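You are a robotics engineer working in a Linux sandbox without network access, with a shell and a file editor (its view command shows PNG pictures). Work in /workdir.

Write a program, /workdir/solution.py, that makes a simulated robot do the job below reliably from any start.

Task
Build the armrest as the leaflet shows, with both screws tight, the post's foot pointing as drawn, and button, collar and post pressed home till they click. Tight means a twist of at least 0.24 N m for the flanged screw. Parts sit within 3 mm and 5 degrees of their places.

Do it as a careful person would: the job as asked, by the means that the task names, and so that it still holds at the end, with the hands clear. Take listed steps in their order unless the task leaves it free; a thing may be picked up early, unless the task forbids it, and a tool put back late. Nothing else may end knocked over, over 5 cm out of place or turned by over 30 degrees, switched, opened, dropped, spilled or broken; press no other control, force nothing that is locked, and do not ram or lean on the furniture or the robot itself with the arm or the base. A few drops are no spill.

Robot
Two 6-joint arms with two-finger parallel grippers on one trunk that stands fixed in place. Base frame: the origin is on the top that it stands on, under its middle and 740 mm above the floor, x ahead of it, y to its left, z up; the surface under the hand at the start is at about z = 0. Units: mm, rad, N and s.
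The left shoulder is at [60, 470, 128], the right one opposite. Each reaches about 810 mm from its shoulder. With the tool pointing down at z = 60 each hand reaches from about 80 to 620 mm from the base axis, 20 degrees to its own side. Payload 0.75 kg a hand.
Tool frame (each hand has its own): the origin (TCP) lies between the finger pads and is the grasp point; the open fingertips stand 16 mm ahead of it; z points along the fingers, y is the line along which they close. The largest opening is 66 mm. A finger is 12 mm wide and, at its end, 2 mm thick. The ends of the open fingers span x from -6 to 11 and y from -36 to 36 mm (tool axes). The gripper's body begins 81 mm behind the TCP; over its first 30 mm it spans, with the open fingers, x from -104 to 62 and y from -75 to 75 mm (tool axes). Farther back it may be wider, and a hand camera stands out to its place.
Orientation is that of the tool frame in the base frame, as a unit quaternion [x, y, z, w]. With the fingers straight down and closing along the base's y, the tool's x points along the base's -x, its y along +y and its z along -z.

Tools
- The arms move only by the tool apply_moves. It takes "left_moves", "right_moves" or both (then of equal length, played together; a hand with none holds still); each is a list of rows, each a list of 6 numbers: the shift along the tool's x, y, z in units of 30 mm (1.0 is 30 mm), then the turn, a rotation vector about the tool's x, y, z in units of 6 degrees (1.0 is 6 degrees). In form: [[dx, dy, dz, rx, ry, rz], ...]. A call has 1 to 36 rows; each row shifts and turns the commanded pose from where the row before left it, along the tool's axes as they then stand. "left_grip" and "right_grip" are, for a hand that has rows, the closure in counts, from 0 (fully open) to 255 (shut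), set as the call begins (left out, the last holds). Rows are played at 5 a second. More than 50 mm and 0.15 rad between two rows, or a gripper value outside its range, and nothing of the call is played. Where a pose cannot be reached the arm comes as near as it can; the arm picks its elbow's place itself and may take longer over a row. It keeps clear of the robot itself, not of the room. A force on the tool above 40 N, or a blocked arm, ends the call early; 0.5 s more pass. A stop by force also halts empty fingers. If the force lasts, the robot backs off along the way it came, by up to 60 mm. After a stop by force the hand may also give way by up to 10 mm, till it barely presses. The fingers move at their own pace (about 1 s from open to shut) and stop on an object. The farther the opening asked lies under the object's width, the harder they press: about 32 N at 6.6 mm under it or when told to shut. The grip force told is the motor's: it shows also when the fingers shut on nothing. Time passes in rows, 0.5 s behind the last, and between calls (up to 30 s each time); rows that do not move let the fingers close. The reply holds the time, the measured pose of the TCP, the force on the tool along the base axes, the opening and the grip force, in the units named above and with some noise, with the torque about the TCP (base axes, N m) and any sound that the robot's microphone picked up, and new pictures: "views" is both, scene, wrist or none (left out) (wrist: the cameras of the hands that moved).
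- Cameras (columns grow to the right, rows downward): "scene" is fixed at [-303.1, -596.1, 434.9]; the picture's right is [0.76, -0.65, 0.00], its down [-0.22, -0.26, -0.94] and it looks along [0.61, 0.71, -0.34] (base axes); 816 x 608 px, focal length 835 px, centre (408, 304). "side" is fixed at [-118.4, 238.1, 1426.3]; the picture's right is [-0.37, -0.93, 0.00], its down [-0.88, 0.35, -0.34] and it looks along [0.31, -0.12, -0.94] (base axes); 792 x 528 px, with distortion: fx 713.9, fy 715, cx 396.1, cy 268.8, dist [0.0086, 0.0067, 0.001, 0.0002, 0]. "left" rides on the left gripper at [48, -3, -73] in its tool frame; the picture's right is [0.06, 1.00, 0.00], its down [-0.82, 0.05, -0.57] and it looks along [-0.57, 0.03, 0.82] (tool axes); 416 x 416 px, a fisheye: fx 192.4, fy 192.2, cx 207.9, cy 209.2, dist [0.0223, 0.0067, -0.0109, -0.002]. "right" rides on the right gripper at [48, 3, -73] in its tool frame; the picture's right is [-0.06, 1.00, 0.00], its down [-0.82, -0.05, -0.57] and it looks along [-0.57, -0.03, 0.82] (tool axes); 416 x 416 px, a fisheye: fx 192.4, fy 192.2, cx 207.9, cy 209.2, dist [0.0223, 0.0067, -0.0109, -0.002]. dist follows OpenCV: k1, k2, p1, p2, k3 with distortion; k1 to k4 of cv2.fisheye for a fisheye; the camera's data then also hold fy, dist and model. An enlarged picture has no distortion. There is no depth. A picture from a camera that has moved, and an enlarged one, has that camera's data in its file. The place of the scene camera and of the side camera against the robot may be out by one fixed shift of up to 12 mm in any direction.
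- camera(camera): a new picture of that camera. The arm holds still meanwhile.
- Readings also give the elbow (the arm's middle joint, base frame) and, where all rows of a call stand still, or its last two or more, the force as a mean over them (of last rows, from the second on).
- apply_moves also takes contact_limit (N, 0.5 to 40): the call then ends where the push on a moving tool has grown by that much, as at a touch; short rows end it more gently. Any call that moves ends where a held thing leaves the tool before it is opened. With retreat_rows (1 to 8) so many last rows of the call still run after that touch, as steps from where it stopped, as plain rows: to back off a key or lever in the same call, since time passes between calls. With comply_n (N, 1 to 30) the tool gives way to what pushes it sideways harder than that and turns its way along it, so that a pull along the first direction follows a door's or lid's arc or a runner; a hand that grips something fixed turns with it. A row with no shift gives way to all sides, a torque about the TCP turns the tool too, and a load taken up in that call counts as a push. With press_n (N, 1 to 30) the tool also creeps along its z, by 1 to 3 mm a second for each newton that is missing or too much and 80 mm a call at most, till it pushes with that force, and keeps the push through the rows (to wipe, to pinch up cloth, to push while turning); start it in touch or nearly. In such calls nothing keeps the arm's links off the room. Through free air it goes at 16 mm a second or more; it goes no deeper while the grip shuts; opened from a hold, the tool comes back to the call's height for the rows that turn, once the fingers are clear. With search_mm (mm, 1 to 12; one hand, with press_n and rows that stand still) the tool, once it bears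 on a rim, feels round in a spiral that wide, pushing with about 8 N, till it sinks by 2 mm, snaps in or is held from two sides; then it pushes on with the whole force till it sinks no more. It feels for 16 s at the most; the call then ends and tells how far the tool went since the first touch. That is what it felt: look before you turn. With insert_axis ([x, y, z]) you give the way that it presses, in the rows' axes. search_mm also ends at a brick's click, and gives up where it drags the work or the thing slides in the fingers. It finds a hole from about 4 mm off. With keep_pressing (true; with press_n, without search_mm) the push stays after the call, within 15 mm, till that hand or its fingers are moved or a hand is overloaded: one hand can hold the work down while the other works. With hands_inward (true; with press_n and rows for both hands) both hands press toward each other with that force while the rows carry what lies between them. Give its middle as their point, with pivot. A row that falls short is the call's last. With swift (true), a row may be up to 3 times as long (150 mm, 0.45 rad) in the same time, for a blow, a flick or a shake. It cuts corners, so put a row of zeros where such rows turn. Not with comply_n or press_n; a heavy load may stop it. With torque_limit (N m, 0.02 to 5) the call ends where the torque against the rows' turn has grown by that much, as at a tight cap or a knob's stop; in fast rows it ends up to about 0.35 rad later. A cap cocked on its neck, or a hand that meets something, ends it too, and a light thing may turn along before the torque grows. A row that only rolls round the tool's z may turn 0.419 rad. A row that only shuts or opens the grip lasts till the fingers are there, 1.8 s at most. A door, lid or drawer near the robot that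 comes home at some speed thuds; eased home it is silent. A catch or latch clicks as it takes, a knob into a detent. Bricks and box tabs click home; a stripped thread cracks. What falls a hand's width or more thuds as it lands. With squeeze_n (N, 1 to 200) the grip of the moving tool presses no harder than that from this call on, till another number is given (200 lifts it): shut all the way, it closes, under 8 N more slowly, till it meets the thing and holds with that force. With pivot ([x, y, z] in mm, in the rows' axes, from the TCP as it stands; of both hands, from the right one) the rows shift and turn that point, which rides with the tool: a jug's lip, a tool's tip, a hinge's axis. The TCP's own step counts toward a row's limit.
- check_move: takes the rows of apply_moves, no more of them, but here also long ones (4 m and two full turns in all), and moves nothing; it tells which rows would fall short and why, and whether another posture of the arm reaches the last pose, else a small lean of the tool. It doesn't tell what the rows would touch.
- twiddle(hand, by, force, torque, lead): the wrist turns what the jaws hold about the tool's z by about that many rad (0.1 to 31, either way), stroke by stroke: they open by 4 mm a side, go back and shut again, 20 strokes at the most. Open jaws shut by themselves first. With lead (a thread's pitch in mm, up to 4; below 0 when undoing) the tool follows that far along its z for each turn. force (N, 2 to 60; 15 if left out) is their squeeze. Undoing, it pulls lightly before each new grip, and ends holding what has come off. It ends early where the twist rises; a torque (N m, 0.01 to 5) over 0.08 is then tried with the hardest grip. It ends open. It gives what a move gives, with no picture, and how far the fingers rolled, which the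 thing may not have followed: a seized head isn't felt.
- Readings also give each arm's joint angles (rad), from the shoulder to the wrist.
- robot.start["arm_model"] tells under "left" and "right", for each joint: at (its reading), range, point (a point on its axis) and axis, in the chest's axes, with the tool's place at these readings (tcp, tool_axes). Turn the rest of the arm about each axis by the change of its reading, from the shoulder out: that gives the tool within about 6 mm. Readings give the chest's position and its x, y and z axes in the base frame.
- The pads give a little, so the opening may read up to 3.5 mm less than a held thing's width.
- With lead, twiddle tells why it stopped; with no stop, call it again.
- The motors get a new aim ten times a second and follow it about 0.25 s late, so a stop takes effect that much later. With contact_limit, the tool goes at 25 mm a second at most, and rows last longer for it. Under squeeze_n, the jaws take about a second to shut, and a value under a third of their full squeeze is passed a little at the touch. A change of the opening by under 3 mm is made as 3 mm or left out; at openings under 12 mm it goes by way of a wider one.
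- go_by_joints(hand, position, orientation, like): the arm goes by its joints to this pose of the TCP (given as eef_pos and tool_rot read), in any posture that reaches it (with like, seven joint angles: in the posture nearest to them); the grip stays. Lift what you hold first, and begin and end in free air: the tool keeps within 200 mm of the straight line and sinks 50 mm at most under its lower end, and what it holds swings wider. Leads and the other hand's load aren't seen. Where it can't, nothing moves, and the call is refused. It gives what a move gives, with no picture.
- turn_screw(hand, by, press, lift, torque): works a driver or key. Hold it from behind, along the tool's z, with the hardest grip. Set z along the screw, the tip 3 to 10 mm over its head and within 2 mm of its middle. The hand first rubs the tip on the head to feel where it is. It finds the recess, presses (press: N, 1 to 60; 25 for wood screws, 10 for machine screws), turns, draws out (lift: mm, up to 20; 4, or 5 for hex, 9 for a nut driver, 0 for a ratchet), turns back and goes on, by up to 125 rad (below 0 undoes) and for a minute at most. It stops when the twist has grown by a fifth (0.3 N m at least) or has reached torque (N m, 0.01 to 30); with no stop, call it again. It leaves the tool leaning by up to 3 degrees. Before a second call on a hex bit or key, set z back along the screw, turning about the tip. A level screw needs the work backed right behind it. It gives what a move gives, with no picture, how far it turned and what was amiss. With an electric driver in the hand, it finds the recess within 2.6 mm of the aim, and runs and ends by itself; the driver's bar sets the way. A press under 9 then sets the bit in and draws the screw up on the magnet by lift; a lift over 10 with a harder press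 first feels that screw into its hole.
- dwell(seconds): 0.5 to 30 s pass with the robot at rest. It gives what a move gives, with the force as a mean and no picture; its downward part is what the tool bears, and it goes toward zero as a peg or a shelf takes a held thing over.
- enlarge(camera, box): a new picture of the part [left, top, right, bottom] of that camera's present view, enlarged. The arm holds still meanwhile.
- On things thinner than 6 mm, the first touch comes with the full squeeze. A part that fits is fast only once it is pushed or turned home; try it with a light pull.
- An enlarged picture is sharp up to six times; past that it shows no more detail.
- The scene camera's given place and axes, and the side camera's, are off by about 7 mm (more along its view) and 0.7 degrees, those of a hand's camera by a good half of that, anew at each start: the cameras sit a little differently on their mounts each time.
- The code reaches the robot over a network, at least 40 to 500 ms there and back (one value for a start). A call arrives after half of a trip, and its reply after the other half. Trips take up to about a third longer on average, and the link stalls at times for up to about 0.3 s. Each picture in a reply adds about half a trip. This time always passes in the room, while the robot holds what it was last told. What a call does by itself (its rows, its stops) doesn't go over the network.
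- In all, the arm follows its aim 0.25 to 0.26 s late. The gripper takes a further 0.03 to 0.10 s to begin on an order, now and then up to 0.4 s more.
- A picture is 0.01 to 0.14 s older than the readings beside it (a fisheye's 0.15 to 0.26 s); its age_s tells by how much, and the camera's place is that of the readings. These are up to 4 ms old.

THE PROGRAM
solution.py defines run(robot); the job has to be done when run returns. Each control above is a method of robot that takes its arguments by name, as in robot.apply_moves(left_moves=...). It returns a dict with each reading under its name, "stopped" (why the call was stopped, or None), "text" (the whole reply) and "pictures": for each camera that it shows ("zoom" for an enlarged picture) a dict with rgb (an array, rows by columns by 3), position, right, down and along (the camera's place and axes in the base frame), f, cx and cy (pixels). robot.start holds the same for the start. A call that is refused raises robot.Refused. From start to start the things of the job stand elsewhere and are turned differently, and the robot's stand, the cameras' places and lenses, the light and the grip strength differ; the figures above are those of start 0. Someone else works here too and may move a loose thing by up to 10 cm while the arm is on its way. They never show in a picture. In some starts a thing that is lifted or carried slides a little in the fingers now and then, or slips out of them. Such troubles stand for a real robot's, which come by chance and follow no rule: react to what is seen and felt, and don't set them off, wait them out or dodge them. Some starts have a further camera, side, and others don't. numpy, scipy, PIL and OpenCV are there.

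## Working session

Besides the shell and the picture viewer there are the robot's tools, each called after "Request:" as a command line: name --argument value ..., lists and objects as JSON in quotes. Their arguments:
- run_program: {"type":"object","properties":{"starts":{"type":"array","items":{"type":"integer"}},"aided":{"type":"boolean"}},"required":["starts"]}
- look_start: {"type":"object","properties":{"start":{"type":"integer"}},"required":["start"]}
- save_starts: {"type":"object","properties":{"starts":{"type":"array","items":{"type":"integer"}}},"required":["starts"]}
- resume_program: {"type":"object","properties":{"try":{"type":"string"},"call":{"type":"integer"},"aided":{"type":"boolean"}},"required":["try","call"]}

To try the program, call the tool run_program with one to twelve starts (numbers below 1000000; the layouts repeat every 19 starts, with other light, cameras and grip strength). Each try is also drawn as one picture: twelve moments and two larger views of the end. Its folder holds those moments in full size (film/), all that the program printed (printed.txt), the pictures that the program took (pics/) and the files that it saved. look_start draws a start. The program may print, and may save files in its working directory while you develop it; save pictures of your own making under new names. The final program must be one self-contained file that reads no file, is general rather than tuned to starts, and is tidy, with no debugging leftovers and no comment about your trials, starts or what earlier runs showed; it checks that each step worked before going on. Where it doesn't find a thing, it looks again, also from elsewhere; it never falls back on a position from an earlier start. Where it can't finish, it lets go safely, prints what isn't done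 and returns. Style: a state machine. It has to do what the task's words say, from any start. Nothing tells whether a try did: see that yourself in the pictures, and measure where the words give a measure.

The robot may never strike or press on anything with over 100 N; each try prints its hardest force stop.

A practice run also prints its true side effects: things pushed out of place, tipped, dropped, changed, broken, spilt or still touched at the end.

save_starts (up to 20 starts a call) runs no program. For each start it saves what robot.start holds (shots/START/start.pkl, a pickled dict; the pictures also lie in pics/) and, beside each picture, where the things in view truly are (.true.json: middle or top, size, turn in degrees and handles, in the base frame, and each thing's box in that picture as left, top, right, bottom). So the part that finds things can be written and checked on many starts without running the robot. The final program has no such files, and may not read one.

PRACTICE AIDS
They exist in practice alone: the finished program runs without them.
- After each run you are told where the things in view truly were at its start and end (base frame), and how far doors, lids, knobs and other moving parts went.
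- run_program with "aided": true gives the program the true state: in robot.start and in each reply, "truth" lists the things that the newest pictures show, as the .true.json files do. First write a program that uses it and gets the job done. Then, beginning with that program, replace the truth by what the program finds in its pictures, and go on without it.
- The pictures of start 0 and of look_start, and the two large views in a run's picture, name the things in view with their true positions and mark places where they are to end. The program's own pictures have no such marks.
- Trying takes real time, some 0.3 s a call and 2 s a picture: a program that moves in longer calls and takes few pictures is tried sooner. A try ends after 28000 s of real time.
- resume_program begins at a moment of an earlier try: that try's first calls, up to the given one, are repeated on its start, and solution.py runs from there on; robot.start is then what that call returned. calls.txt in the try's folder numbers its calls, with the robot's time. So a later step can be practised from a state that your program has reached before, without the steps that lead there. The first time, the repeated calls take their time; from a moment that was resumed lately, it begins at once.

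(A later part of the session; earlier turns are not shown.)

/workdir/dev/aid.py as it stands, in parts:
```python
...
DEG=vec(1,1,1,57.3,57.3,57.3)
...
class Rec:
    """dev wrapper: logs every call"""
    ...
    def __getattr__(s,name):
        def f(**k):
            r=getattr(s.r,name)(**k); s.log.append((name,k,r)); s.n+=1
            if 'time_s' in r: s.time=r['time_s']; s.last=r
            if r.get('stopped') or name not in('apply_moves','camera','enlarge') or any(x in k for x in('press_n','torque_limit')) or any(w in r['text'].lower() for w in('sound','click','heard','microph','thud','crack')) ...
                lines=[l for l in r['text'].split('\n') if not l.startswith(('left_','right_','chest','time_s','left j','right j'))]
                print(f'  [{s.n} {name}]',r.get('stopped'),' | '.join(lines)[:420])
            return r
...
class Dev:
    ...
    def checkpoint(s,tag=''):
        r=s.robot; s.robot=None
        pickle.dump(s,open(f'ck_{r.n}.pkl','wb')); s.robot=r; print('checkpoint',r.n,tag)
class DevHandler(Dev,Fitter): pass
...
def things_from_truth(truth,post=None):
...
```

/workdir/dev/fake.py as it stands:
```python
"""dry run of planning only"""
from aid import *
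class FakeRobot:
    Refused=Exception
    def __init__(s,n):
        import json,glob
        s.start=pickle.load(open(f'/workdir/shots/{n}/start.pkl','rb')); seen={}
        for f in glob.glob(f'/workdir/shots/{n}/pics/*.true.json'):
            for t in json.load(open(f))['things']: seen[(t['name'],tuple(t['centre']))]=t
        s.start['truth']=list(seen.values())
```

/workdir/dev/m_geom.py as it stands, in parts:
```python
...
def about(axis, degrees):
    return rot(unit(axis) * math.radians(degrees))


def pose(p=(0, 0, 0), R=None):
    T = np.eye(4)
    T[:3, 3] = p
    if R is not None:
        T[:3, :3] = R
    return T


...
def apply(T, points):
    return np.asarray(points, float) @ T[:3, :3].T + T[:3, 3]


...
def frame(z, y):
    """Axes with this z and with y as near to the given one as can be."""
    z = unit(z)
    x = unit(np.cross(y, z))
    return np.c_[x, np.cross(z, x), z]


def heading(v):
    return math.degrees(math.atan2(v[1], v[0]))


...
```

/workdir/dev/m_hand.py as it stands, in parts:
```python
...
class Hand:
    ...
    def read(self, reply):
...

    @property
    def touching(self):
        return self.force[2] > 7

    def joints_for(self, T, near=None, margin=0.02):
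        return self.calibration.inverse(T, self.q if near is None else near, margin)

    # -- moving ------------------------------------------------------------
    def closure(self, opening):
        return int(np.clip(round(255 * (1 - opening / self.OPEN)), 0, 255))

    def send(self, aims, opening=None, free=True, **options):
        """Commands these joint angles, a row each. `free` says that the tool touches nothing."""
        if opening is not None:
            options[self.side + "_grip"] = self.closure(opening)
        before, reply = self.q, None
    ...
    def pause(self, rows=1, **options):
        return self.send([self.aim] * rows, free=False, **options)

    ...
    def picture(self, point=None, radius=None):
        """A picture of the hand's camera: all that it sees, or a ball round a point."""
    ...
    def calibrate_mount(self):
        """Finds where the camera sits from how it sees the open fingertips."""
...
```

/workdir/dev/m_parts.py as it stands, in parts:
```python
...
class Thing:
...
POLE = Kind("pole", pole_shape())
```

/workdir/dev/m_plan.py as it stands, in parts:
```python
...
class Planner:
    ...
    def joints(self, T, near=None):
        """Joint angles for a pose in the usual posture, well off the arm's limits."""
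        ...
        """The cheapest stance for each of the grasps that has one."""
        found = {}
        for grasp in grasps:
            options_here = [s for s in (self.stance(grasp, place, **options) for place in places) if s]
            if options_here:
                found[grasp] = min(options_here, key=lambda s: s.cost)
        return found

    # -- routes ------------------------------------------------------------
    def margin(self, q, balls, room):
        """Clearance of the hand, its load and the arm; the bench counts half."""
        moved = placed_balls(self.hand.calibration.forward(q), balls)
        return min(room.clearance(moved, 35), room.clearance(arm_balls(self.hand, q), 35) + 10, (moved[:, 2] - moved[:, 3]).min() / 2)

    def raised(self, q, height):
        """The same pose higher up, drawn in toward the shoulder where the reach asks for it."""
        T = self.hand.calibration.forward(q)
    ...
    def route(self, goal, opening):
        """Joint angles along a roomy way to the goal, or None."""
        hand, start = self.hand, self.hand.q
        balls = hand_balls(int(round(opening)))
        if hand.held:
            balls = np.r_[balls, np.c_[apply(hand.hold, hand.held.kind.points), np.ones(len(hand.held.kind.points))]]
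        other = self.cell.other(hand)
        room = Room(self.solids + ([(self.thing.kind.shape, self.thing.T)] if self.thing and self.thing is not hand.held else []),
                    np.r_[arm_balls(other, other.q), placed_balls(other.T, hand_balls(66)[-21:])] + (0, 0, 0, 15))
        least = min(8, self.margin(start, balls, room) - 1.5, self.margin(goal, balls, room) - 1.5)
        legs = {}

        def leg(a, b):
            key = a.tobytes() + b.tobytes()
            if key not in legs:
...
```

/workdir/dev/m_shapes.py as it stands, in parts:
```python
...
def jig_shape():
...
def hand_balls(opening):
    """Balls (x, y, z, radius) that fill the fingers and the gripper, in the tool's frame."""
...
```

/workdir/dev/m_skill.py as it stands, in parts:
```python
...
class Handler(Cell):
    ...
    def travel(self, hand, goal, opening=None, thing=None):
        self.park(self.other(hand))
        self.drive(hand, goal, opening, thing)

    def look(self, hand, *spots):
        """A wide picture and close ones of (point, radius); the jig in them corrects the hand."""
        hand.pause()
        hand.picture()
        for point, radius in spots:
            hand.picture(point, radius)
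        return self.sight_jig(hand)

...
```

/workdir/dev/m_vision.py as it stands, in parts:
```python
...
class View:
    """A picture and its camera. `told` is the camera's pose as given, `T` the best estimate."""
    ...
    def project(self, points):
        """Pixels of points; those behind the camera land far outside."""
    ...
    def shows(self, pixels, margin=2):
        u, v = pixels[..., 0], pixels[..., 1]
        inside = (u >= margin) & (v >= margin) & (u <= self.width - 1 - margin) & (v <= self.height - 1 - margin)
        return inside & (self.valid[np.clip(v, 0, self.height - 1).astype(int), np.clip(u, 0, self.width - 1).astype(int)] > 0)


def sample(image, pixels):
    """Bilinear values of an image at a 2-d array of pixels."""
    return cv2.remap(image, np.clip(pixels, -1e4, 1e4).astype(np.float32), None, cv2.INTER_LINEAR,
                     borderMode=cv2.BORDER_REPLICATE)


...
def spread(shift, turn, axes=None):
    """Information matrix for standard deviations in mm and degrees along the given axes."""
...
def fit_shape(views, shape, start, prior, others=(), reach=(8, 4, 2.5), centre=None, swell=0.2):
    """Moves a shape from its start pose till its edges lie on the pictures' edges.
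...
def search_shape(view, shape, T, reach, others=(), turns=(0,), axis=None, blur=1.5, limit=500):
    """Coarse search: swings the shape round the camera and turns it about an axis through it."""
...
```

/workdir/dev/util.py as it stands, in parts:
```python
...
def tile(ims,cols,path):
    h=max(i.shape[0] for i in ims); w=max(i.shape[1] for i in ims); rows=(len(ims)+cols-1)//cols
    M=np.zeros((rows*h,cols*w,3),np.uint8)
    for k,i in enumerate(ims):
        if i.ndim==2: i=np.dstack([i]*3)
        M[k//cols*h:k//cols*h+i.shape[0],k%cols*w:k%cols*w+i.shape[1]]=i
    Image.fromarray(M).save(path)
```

```bash
cd /workdir; cat > tmp/t41.py <<'E'
import sys; sys.path.insert(0,'/workdir/dev')
from fake import *
from util import *
def feats(v):
    L=np.log(v.smooth+8); return np.dstack([L[...,0]-L[...,2],L[...,1]-(L[...,0]+L[...,2])/2,L.mean(2)])
for n in (0,1,2,4,6,10,12,15):
    r=FakeRobot(n); tr_={t['name']:t for t in r.start['truth']}
    for cam in ('scene','left','right'):
        v=View(r.start['pictures'][cam]); F=feats(v)
        g=np.stack(np.meshgrid(np.arange(120,520,10),np.arange(-350,400,10),[0]),-1).reshape(-1,3)
        u=v.project(g); u=u[v.shows(u)]; b=np.median(sample(F,u[None])[0],0)
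        c=vec(*tr_['arm pad']['centre']); u=v.project(c+np.array([(x,y,7) for x in(-10,0,10) for y in(-30,0,30)]))
        print(n,cam,'bench',b,'pad',np.median(sample(F,u[None])[0],0)-b)
E
python tmp/t41.py
```

```text
0 scene bench [ 0.38 -0.01  4.78] pad [-0.98 -0.11 -0.07]
0 left bench [ 0.22 -0.01  4.95] pad [-0.78 -0.09 -0.01]
0 right bench [ 0.3  -0.02  4.75] pad [-0.9  -0.1  -0.05]
1 scene bench [0.36 0.01 4.53] pad [-0.94 -0.1  -0.06]
1 left bench [ 0.3  -0.    4.77] pad [-0.85 -0.1  -0.08]
1 right bench [0.34 0.01 4.85] pad [-0.92 -0.1  -0.14]
2 scene bench [ 0.48 -0.04  4.67] pad [-0.95 -0.11 -0.14]
2 left bench [ 0.24 -0.05  4.81] pad [-0.82 -0.09 -0.12]
2 right bench [ 0.29 -0.03  4.97] pad [-0.83 -0.09 -0.14]
4 scene bench [0.35 0.02 4.75] pad [-0.97 -0.1   0.  ]
4 left bench [0.39 0.   4.83] pad [-0.79 -0.09  0.02]
4 right bench [0.31 0.   4.85] pad [-0.83 -0.09  0.02]
6 scene bench [ 0.27 -0.03  4.47] pad [-0.81 -0.09  0.08]
6 left bench [ 0.31 -0.03  4.84] pad [-0.78 -0.09 -0.1 ]
6 right bench [ 0.29 -0.02  4.73] pad [-0.83 -0.09 -0.13]
10 scene bench [ 0.42 -0.01  4.71] pad [-0.93 -0.1  -0.11]
10 left bench [ 0.23 -0.01  5.03] pad [-0.78 -0.09 -0.12]
10 right bench [ 0.31 -0.02  4.78] pad [-0.81 -0.09 -0.14]
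12 scene bench [0.33 0.   4.71] pad [-0.93 -0.11 -0.12]
12 left bench [0.17 0.01 4.74] pad [-0.79 -0.09 -0.1 ]
12 right bench [0.33 0.01 4.85] pad [-0.86 -0.1  -0.23]
15 scene bench [ 0.47 -0.01  4.81] pad [-0.96 -0.11 -0.12]
15 left bench [ 0.33 -0.    5.05] pad [-0.78 -0.09 -0.12]
15 right bench [ 0.36 -0.    4.88] pad [-0.88 -0.1  -0.11]
```

```bash
cd /workdir; cat > dev/m_find.py <<'E'
from m_cell import *


# ---------------------------------------------------------------------------
# Finding things by their colours and outlines
# ---------------------------------------------------------------------------
def tints(view):
    """Per pixel, on a log scale: red against blue, green against both, and brightness."""
    red, green, blue = np.log(view.smooth + 8).transpose(2, 0, 1)
    return np.dstack([red - blue, green - (red + blue) / 2, (red + green + blue) / 3])


def level_grid(xs, ys, height):
    return np.stack(np.meshgrid(xs, ys, [height], indexing="ij"), -1)[:, :, 0].astype(float)


def find_jig(view, shape):
    """The jig as one picture shows it, found by the blue pad in its cradle."""
    grid = level_grid(np.arange(100, 600, 4), np.arange(-350, 400, 4), PAD_TOP - 3)
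    pixels = view.project(grid)
    tint, shown = sample(tints(view), pixels), view.shows(pixels)
    if shown.sum() < 500:
        return Fit(np.eye(4))
    bench = np.percentile(tint[shown], 60, axis=0)
    warm, bright = tint[..., 0] - bench[0], tint[..., 2] - bench[2]
    votes = np.float32(shown * (1.0 * (warm < -0.62) * (bright > -0.7) - 0.5 * (warm > -0.2)))
    offsets, best = level_grid(np.arange(-140, 141, 4), np.arange(-140, 141, 4), 0), (0.0, None)
    for yaw in range(-30, 31, 3):
        inside = np.all(np.abs(offsets @ about(EZ, yaw)) < (43, 118, 1), -1)
        score = cv2.filter2D(votes, -1, np.float32(inside / inside.sum()), borderType=cv2.BORDER_CONSTANT)
        if score.max() > best[0]:
            best = (score.max(), pose(grid.reshape(-1, 3)[score.argmax()] * (1, 1, 0), about(EZ, yaw)))
    if best[0] < 0.2:
        return Fit(np.eye(4))
    fits = []
    for turn in (-4, 0, 4):
        start = best[1] @ pose(R=about(EZ, turn))
        start = search_shape(view, shape, start, 20, turns=range(-4, 5, 2))[1]
        fits.append(fit_shape([view], shape, start, spread(15, 2), reach=(6, 4, 3, 2)))
    return max(fits, key=lambda fit: fit.share - 0.3 * fit.rms)
E
cat > tmp/t42.py <<'E'
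import sys; sys.path.insert(0,'/workdir/dev')
from fake import *
from m_find import *
sh=jig_shape()
for n in range(38):
    r=FakeRobot(n); c=vec(*[t for t in r.start['truth'] if t['name']=='arm pad'][0]['centre'])*(1,1,0); out=f'{n:2d}'; t=time.time()
    for cam in ('scene','side','left','right'):
        if cam not in r.start['pictures']: out+=' | none'; continue
        f=find_jig(View(r.start['pictures'][cam]),sh); g=gap(f.T,pose(c))*DEG
        out+=' | %.2f %4d %4.0f%4.0f%4.0f %4.1f %4.1f %4.1f'%(f.share,f.count,*g)
    print(out,'%.1f'%(time.time()-t))
E
python tmp/t42.py
```

```text
 0 | 0.97 1212  -33 -22   6 -0.3 -0.2  0.6 | 0.84 1125  -10   1   3 -0.2  0.3 -0.3 | 0.82  996    7  -5  -1  0.5 -3.4 -1.5 | 0.93 1175   -7 -14  -8 -0.0  5.3 -3.9 0.8
 1 | 0.86 1042  -16 -37   5 -0.2 -0.1 -0.5 | 0.78  898   -1  -6   7  0.2 -0.2  0.4 | 0.82  971    8   9   4  1.7 -0.7  1.5 | 0.86  987   -7   3  -1  0.9  1.6  0.1 0.8
 2 | 0.78  989   -6  -1   2  0.1  0.3 -0.2 | 0.68  956  -18 -16  -1 -0.8  0.2 -0.5 | 0.77  947   -2 -19  -4 -2.6  1.0  0.8 | 0.80 1017   14  13   8  2.1 -2.4 -1.5 0.8
 3 | 0.71  870   20  12  -3  1.8 -2.2 -0.9 | 0.00    0 -395 -35   0  0.0  0.0  0.0 | 0.75  892   -7   4   1  0.4  0.5 -0.9 | 0.64  822    2 -17   7  3.9 -5.9  1.7 0.6
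 4 | 0.92 1031    3 -19   7  0.5 -0.2 -0.5 | 0.85 1230   -7  -0   3  0.0  0.3  0.1 | 0.82  380    3  -8   2  0.2 -0.8 -0.8 | 0.81  766   -9   6  -3  1.7  2.1 -2.4 0.7
 5 | 0.93 1163  -11  16  20  1.2  0.2 -0.1 | 0.74 1015   -4  16   1  0.5 -0.6  0.4 | 0.83  988    1  13  -9  0.9  3.3  2.9 | 0.87 1084   -2   8   1  3.0  2.8 -4.0 0.7
 6 | 0.61  733   -6 -25  -6  0.1  0.4  0.8 | 0.72  943  -14   4   8 -0.0 -0.2 -0.1 | 0.79  974   -3  -0   0  0.0  0.7 -0.1 | 0.80  945    5 -14  -7 -2.8 -0.5  1.8 0.7
 7 | 0.97 1179    4  -2   7  0.4  0.2  0.4 | 0.84 1110    6 -14   4  0.0 -0.1 -0.1 | 0.65  817   26  25 -10 -1.7 -3.1  3.7 | 0.86 1024    6 -14 -15 -3.2 -1.2  4.4 0.8
 8 | 0.85  796    4   7  -8 -0.3  0.6  0.3 | 0.76 1079   18  10  -5  0.0 -0.3  0.1 | 0.80  997  -17  10 -17  2.2 -0.1 -4.4 | 0.62  773   29 -13  -4 -2.9 -0.8  2.2 0.7
 9 | 0.86 1088   13 -11  -4 -0.1 -0.2 -0.9 | 0.76  932   -7   6   4 -0.4 -0.3 -0.1 | 0.86 1092    9  16 -10  3.4 -1.5 -4.3 | 0.88 1080    5  -3  -8 -0.0  0.5  0.6 0.8
10 | 0.78 1023    0 -15   0 -0.2  0.1 -0.2 | 0.71  976    1  -3  -0  0.0  0.2  0.1 | 0.83 1051   -4  -0  -0 -1.3  1.5  1.3 | 0.81 1050   -8   8   3  2.0  1.0 -1.8 0.8
11 | 0.94 1225    9   6 -10 -0.1  0.0 -0.3 | 0.76  919  -11  -2   4  0.2  0.1  0.5 | 0.72  870    2  13   4  1.9 -0.2  0.6 | 0.82  989   19 -11  -3 -0.7 -1.7 -2.1 0.8
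12 | 0.81  964   21  -5  -6 -0.1 -0.4 -0.1 | 0.84 1146    6  -3  -6  0.0  0.5  0.1 | 0.76  939   12   9  -2  1.0 -1.2  1.3 | 0.93 1127  -31   2   5  2.1  4.4  3.4 0.7
13 | 0.95 1216   -3  21  -2  0.3 -0.5  0.2 | 0.69  968   12   7   1 -0.7  0.1  0.1 | 0.77  932    0  -3  -7  0.4 -0.4 -0.2 | 0.84 1011   -9   8   3  1.8  1.3  0.6 0.7
14 | 0.85 1084   -4   0   3  0.4 -0.4 -0.3 | 0.75  982  -19   7   3  0.7  0.4  0.6 | 0.87 1000    7   7  -4  1.4 -0.3  0.0 | 0.89 1044   -5  10   6  1.5 -1.7  2.8 0.7
15 | 0.95 1115   13  16  -3 -0.1 -0.7 -0.4 | 0.71  897    7   3   8 -0.8  0.6 -0.4 | 0.78  923    7   7  -1  2.3 -2.0 -2.2 | 0.86 1055   -3  -7  -2 -0.4  0.9  0.8 0.8
16 | 0.95 1186   -8  -1  -7 -0.2  0.6  0.5 | 0.86 1138   -2  -3  -1  0.1  0.4  0.2 | 0.90 1071   10  24  -7  4.8 -1.9 -4.5 | 0.92 1167   10 -14  -3 -2.0 -0.8 -0.3 0.7
17 | 0.88 1074   11   4  -4  0.1 -0.1  0.1 | 0.86 1125   10  -3   4  0.4  0.2  0.3 | 0.89 1089  -11 -18   6 -2.1  1.1 -0.8 | 0.93 1155   -3  10   6  2.3  1.2 -1.2 0.7
18 | 0.74  872   13 -24  -2  0.9 -0.4  0.2 | 0.69  957   12  -0  -2 -0.5  0.1  0.5 | 0.81  997   -0  25  -4  2.2  1.8  2.5 | 0.86 1036   -4   4  -0  0.6 -0.8  2.6 0.8
19 | 0.97 1215   -6 -11   3  0.3 -0.0 -0.1 | 0.79 1054   -0  -6  -0 -0.1  0.2 -0.4 | 0.89 1093   11  -7  -1  0.2 -3.4 -2.0 | 0.88 1049  -15 -13   0 -0.4  5.3 -3.4 0.7
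20 | 0.93 1163   -3  -4 -15  0.8  1.5  0.3 | 0.73  977   -4  -4   1  0.1 -0.1 -0.2 | 0.67  830   14  15   3  1.4 -1.1  1.5 | 0.84 1031   -5  -1  -9  0.8  1.3 -0.5 0.7
21 | 0.92 1138    4   2   2  0.0  0.3  0.2 | 0.74  987   10  -1   5 -0.1  0.2  0.1 | 0.81  986   -4 -12   6 -2.6  1.4  0.8 | 0.81  992   11   9   4  1.5 -2.6 -1.4 0.7
22 | 0.69  779   16 -14   4  2.0 -2.6 -2.0 | 0.00    0 -395 -35   0  0.0  0.0  0.0 | 0.74  883   -1   6  -1  0.6  0.1 -0.8 | 0.82 1025   -8 -13   0 -2.0  0.4  0.8 0.6
23 | 0.88 1058   13  -3   5  0.3 -0.2 -0.1 | 0.87 1194   19  -4  -6 -0.1  0.0  0.0 | 0.79  565   -4  -5   7  0.0 -1.8 -1.1 | 0.89 1060  -17   4   2  1.8  3.6 -3.6 0.7
24 | 0.73  890    4   3  -4  1.6 -1.5 -1.3 | 0.68  907   -3   7   4 -0.0  0.0  0.2 | 0.73  957   -4  26 -10  2.2  2.4  3.0 | 0.92 1146    8  12   9  3.6  2.7 -5.1 0.8
25 | 0.76  937   -9  -7  -0 -0.4 -0.5  0.4 | 0.78 1015   -6  -3   6  0.1 -1.1 -0.2 | 0.77  936   -5   3  -2  0.6  1.0 -0.5 | 0.84 1037   12 -19  -4 -2.8 -1.2  1.0 0.8
26 | 0.94 1197  -11  14  13  0.8 -0.0  0.3 | 0.74 1041   -7  17   1  0.0 -0.1 -0.2 | 0.67  822   10  22 -12  2.8 -0.8  3.3 | 0.85 1021    6 -16 -13 -3.5 -1.5  4.6 0.8Traceback (most recent call last):
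  File "/workdir/tmp/t42.py", line 6, in <module>
    r=FakeRobot(n); c=vec(*[t for t in r.start['truth'] if t['name']=='arm pad'][0]['centre'])*(1,1,0); out=f'{n:2d}'; t=time.time()
                           ~~~~~~~~~~~~~~~~~~~~~~~~~~~~~~~~~~~~~~~~~~~~~~~~~~~~~^^^
IndexError: list index out of range
```

```bash
cd /workdir
python - <<'E'
s=open('dev/m_plan.py').read()
s=s.replace('''    # -- routes ---''','''    def vantage(self, point, far, turn):
        """Joint angles from which the camera sees a point past the fingers, the hand turned by about `turn`."""
        hand = self.hand
        outward = about(EZ, heading(point - hand.chain.shoulder))
        for lean, swing in sorted(((a, b) for a in (0, 15, 30, 45, -15) for b in (0, 30, -30, 70, -70)), key=lambda o: math.hypot(2 * o[0], o[1])):
            R = outward @ about(EY, -lean) @ about(EZ, turn + swing) @ DOWN
            T = pose(point - R @ (hand.mount[:3, 3] + far * about(EY, -8) @ EZ), R)
            q = self.joints(T)
            if q is not None and self.margin(q, hand.balls(Hand.OPEN), self.room) > 18:
                return q
        return None

    # -- routes ---''')
s=s.replace('''        balls = hand_balls(int(round(opening)))
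        if hand.held:
            balls = np.r_[balls, np.c_[apply(hand.hold, hand.held.kind.points), np.ones(len(hand.held.kind.points))]]
''','''        balls = hand.balls(opening)
''')
open('dev/m_plan.py','w').write(s)
s=open('dev/m_hand.py').read()
s=s.replace('''    # -- moving ---''','''    def balls(self, opening):
        """Balls that fill the gripper and its load, in the tool's frame."""
        balls = hand_balls(int(round(opening)))
        if self.held:
            points = apply(self.hold, self.held.kind.points)
            balls = np.r_[balls, np.c_[points, np.ones(len(points))]]
        return balls

    # -- moving ---''')
open('dev/m_hand.py','w').write(s)
s=open('dev/m_skill.py').read()
s=s.replace('from m_cell import *','from m_find import *')
open('dev/m_skill.py','w').write(s)
E
cat > solution.py <<'E'
import sys; sys.path.insert(0,'/workdir/dev')
from aid import *
def run(robot):
    b=Rec(robot); c=DevHandler(b); L,R=c.hands; data=[]
    fits={n:find_jig(View(p),c.jig_shape) for n,p in robot.start['pictures'].items()}
    good={n:f for n,f in fits.items() if f.share>0.5}
    p=np.mean([f.p for f in good.values()],0)*(1,1,0)
    yaw=np.average([heading(f.T[:3,0]) for f in good.values()],weights=[1 if n in('left','right') else 20 for n in good])
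    c.jig=pose(p,about(EZ,yaw)); print(p,yaw)
    truth=robot.start['truth']; pad=vec(*[t for t in truth if t['name']=='arm pad'][0]['centre'])*(1,1,0)
    M=c.jig@pose(-pad); c.things=[Thing(POLE,np.eye(4))]
    for t in things_from_truth([t for t in truth if t['name']=='leaflet'])[1:]: t.T=M@t.T; c.things.append(t)
    rng=np.random.default_rng(0); known={}
    def scan(h,tag):
        f=c.look(h,(apply(c.jig,(-20,0,10)),170)); print(tag,h.side,b.time,'jig %.2f %d'%(f.share,f.count))
        wide=h.views[0]; now=b.log[-1][2].get('truth',[])+b.log[-2][2].get('truth',[]); shots=[]
        for t in {(t['name'],tuple(t['centre'])):t for t in now}.values():
            if t['name'] in('flanged screw','button spring','height button','guide collar'):
                p=apply(M,t['centre'])+rng.normal(0,2,3)
                if wide.shows(wide.project(p),6) and np.linalg.norm(p-wide.T[:3,3])<(430 if t['name'][0] in 'fb' else 370):
                    shots.append((t,h.picture(p,42)))
        for v in h.views: v._edge_maps={}
        data.append(dict(tag=tag,side=h.side,q=h.q.copy(),views=h.views[:2],shots=shots,truth=now))
    try:
        for h in (L,R):
            h.pause(); f=h.calibrate_mount(); print('mount',round(f.share,2),gap(f.T,np.eye(4))*DEG); scan(h,'start')
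        for h,sg in ((R,-1),(L,1)):
            for tag,(x,y),turn in (('near',(-150,110),40),('far',(130,140),-70)):
                q=Planner(c,h).vantage(apply(c.jig,(x,sg*y,0)),290,sg*turn)
                if q is None: print('no vantage',tag); continue
                c.travel(h,q); scan(h,tag)
    finally:
        for d in data:
            for v in d['views']+[s[1] for s in d['shots']]: v.smooth=None
        c.checkpoint('surveyed'); pickle.dump(dict(data=data,jig=c.jig,M=M,truth=truth),open('survey.pkl','wb'))
E
```

```text
(no output)
```

Request:
run_program --starts '[1,6]' --aided true

```text
start 1: the program ran to its end; ended at 37 s after 47 calls; force stops 0; side effects: none; picture: runs/034_start1/film.png
truly, at the start (base frame, mm): backing plate middle [385.0, 240.0, 24.0], turned 0.0 degrees; arm sleeve middle [324.0, 425.0, 50.0], turned 60.0 degrees; button spring middle [245.0, -217.0, 13.0], turned 121.0 degrees; flanged screw middle [234.0, 2.0, 9.0], turned -16.0 degrees; flanged screw middle [237.0, -148.0, 9.0], turned -43.0 degrees; height button middle [298.0, 108.0, 11.0], turned 76.0 degrees; guide collar middle [487.0, -4.0, 13.0], turned 98.0 degrees; arm post middle [519.0, 18.0, 39.0], turned 96.0 degrees; arm pad middle [395.0, 35.0, 31.0], turned -90.0 degrees; cross screwdriver middle [447.0, -292.0, 15.0], turned -13.0 degrees; leaflet middle [676.0, 78.0, 133.0], turned -88.0 degrees
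truly, at the end (base frame, mm): backing plate middle [385.0, 240.0, 24.0], turned 0.0 degrees; arm sleeve middle [324.0, 425.0, 50.0], turned 60.0 degrees; button spring middle [245.0, -217.0, 13.0], turned 121.0 degrees; flanged screw middle [234.0, 2.0, 9.0], turned -16.0 degrees; flanged screw middle [237.0, -148.0, 9.0], turned -43.0 degrees; height button middle [298.0, 108.0, 11.0], turned 76.0 degrees; guide collar middle [487.0, -4.0, 13.0], turned 98.0 degrees; arm post middle [519.0, 18.0, 39.0], turned 96.0 degrees; leaflet middle [676.0, 78.0, 133.0], turned -88.0 degrees; arm pad middle [395.0, 35.0, 31.0], turned -90.0 degrees; cross screwdriver middle [447.0, -292.0, 15.0], turned -13.0 degrees; insulating tape middle [685.0, 515.0, 10.0], turned -90.0 degrees
[390.91  27.19   0.  ] -0.026128446792120858
mount 0.99 [-0.17 -2.1  -6.51  0.36 -0.13 -0.11]
start left 2.9 jig 0.89 1706
mount 0.98 [-0.3   0.87  1.55  0.01  0.04 -0.51]
start right 6.8 jig 0.88 1937
  [18 go_by_joints] None 
  [20 go_by_joints] None 
near right 16.2 jig 0.88 1186
far right 22.0 jig 0.89 1066
near left 30.5 jig 0.90 1329
far left 36.4 jig 0.81 1167
checkpoint 47 surveyed

start 6: the program ran to its end; ended at 32 s after 46 calls; force stops 0; side effects: none; picture: runs/034_start6/film.png
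truly, at the start (base frame, mm): backing plate middle [385.0, 190.0, 24.0], turned 0.0 degrees; arm sleeve middle [466.0, 344.0, 50.0], turned 16.0 degrees; button spring middle [536.0, -183.0, 13.0], turned -151.0 degrees; flanged screw middle [260.0, -254.0, 9.0], turned 17.0 degrees; flanged screw middle [308.0, -79.0, 6.0], turned -98.0 degrees; height button middle [253.0, -135.0, 11.0], turned -132.0 degrees; guide collar middle [523.0, -29.0, 9.0], turned -34.0 degrees; arm post middle [450.0, -253.0, 41.0], turned -139.0 degrees; arm pad middle [395.0, -15.0, 31.0], turned -90.0 degrees; cross screwdriver middle [375.0, -325.0, 15.0], turned -1.0 degrees; leaflet middle [679.0, 25.0, 133.0], turned -90.0 degrees
truly, at the end (base frame, mm): backing plate middle [385.0, 190.0, 24.0], turned 0.0 degrees; arm sleeve middle [466.0, 344.0, 50.0], turned 16.0 degrees; button spring middle [536.0, -183.0, 13.0], turned -151.0 degrees; flanged screw middle [260.0, -254.0, 9.0], turned 17.0 degrees; flanged screw middle [308.0, -79.0, 6.0], turned -98.0 degrees; height button middle [253.0, -135.0, 11.0], turned -132.0 degrees; guide collar middle [523.0, -29.0, 9.0], turned -34.0 degrees; arm post middle [450.0, -253.0, 41.0], turned -139.0 degrees; arm pad middle [395.0, -15.0, 31.0], turned -90.0 degrees; leaflet middle [679.0, 25.0, 133.0], turned -90.0 degrees; cross screwdriver middle [375.0, -325.0, 15.0], turned -1.0 degrees; insulating tape middle [685.0, 465.0, 10.0], turned -90.0 degrees
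[390.47 -23.84  -0.  ] 0.36881357643317053
mount 0.99 [ 0.21 -3.15 -2.02  0.42 -0.25 -0.17]
start left 2.7 jig 0.86 1853
mount 1.0 [-1.11  1.05  0.1  -0.4   0.22 -0.27]
start right 5.3 jig 0.87 1773
  [17 go_by_joints] None 
  [19 go_by_joints] None 
near right 13.3 jig 0.89 1258
far right 18.6 jig 0.88 1058
near left 26.5 jig 0.87 1382
far left 31.2 jig 0.87 1501
checkpoint 46 surveyed
```

```bash
cd /workdir; cat > dev/sv.py <<'E'
"""loading survey data"""
from aid import *
from util import *
def survey(run):
    d=pickle.load(open(glob.glob(f'/workdir/runs/{run}/survey.pkl')[0],'rb'))
    for s in d['data']:
        for v in s['views']+[x[1] for x in s['shots']]: v.smooth=cv2.GaussianBlur(v.rgb.astype(np.float32),(0,0),0.7)
    return d
E
cat > tmp/t43.py <<'E'
import sys; sys.path.insert(0,'/workdir/dev')
from sv import *
ims=[];sh=[]
for run in ('034_start1','034_start6'):
    d=survey(run)
    for s in d['data']:
        ims.append(s['views'][0].rgb); sh+=[cv2.resize(x[1].rgb,(208,208),interpolation=cv2.INTER_AREA) for x in s['shots']]
tile(ims,4,'tmp/m.png'); tile(sh,8,'tmp/m2.png')
E
python tmp/t43.py
```

```text
(no output)
```

View /workdir/tmp/m.png

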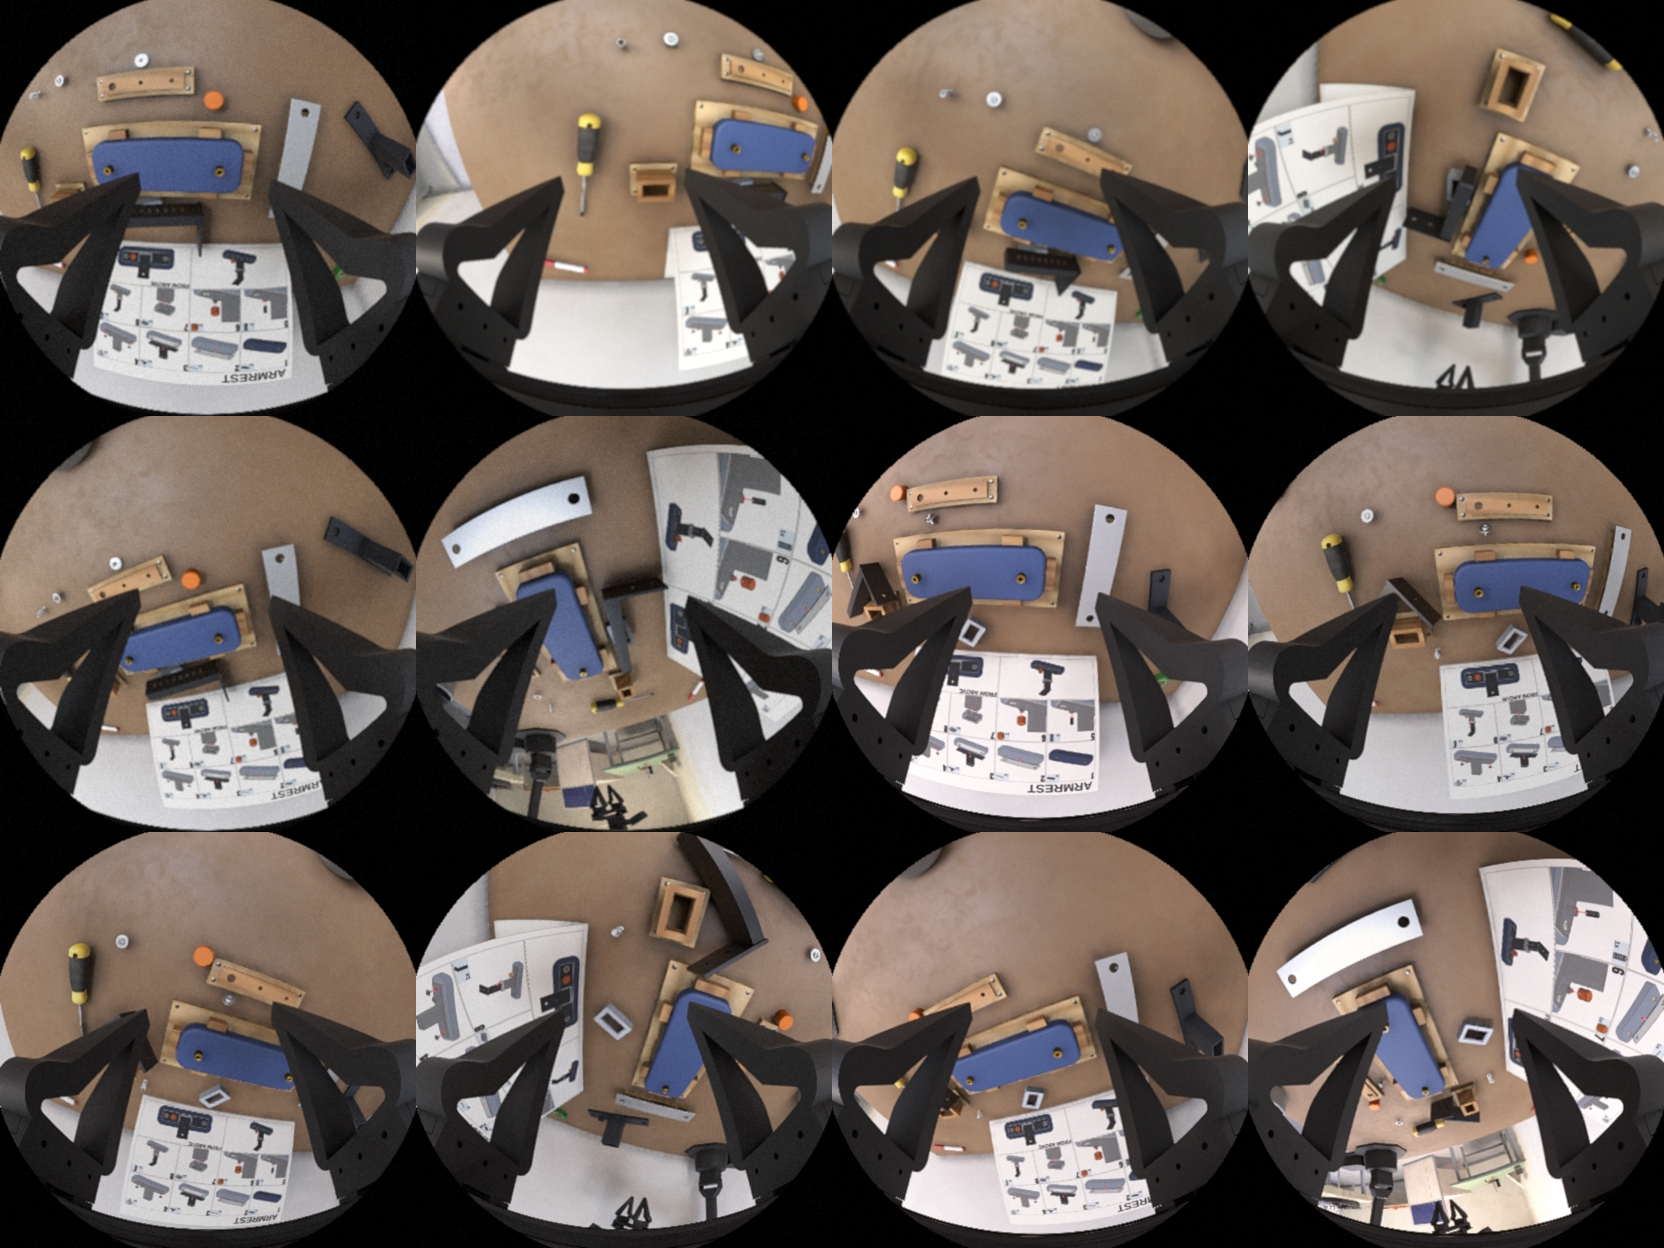

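View /workdir/tmp/m2.png

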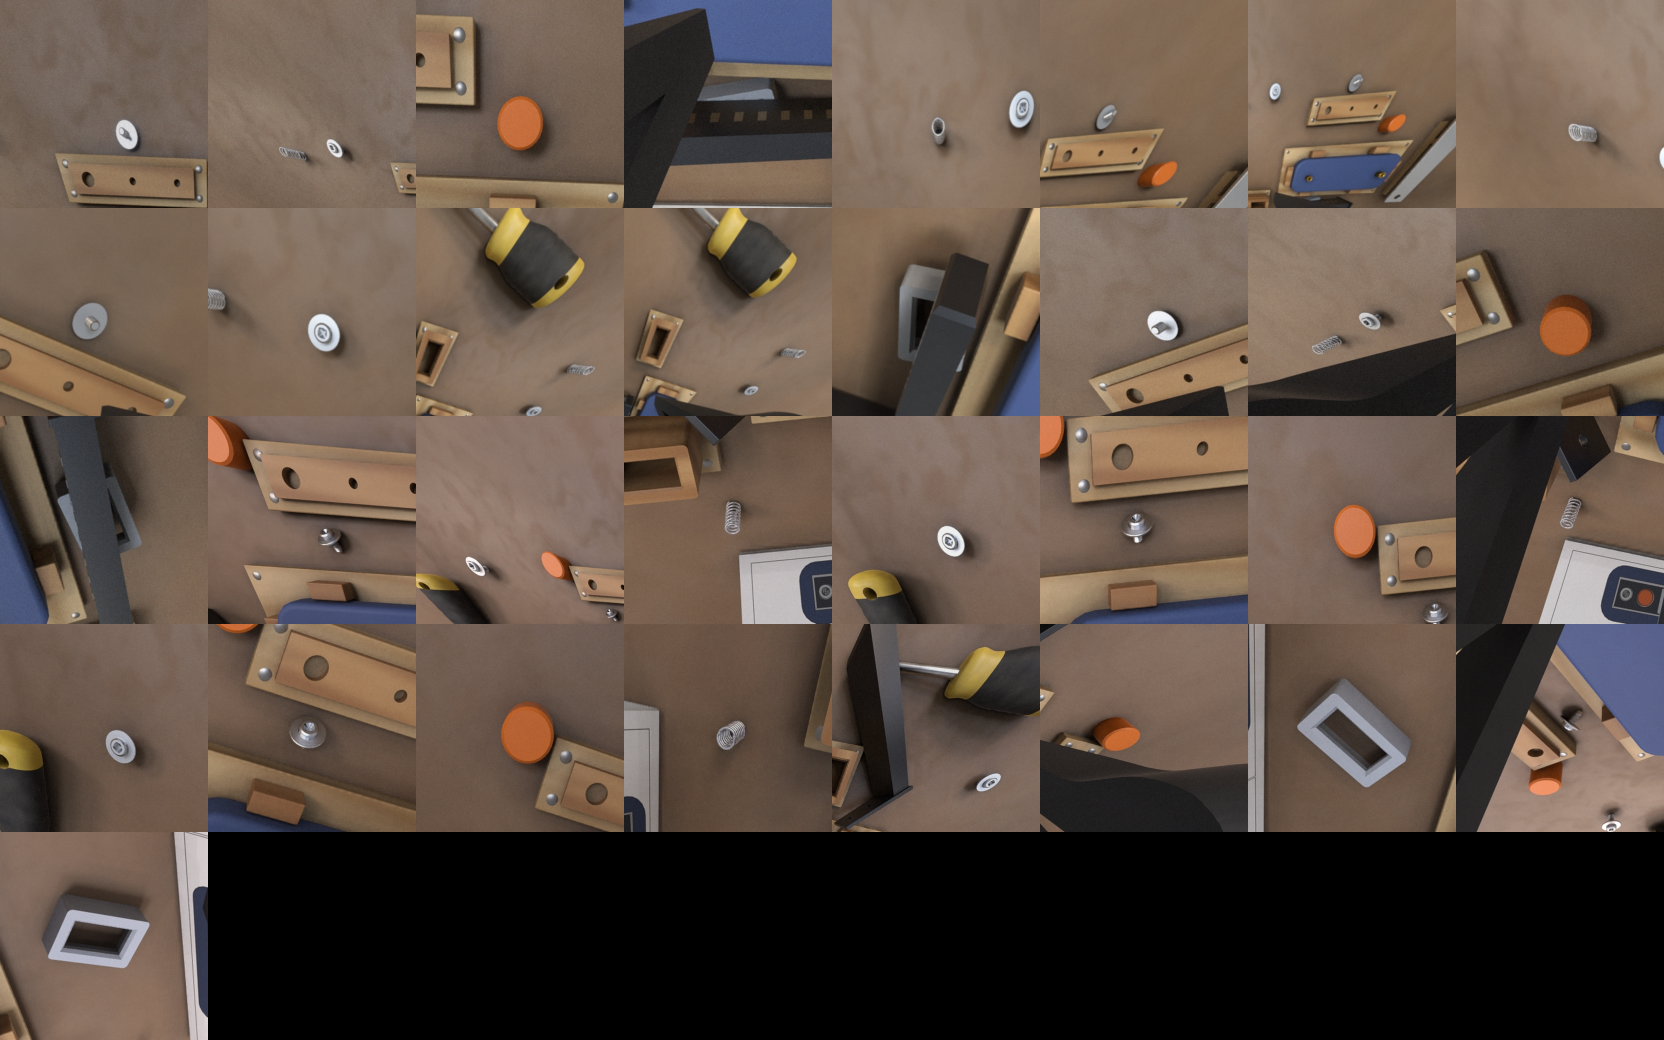

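```bash
cd /workdir; sed -i "s/(('near',(-150,110),40),('far',(130,140),-70))/(('near',(-170,130),-15),('far',(130,140),-70))/" solution.py; sed -i 's/about(EY, -8) @ EZ/about(EY, -14) @ EZ/' dev/m_plan.py; sed -i 's/pickle.dump(dict(data/print("ok"); pickle.dump(dict(data/; s/print(tag,h.side,b.time,.jig %.2f %d.%(f.share,f.count))/print(tag[0]+h.side[0],"%.2f"%f.share,end=" ")/' solution.py; sed -i "s/name not in('apply_moves','camera','enlarge')/name not in('apply_moves','camera','enlarge','go_by_joints')/" dev/aid.py
```

```text
(no output)
```

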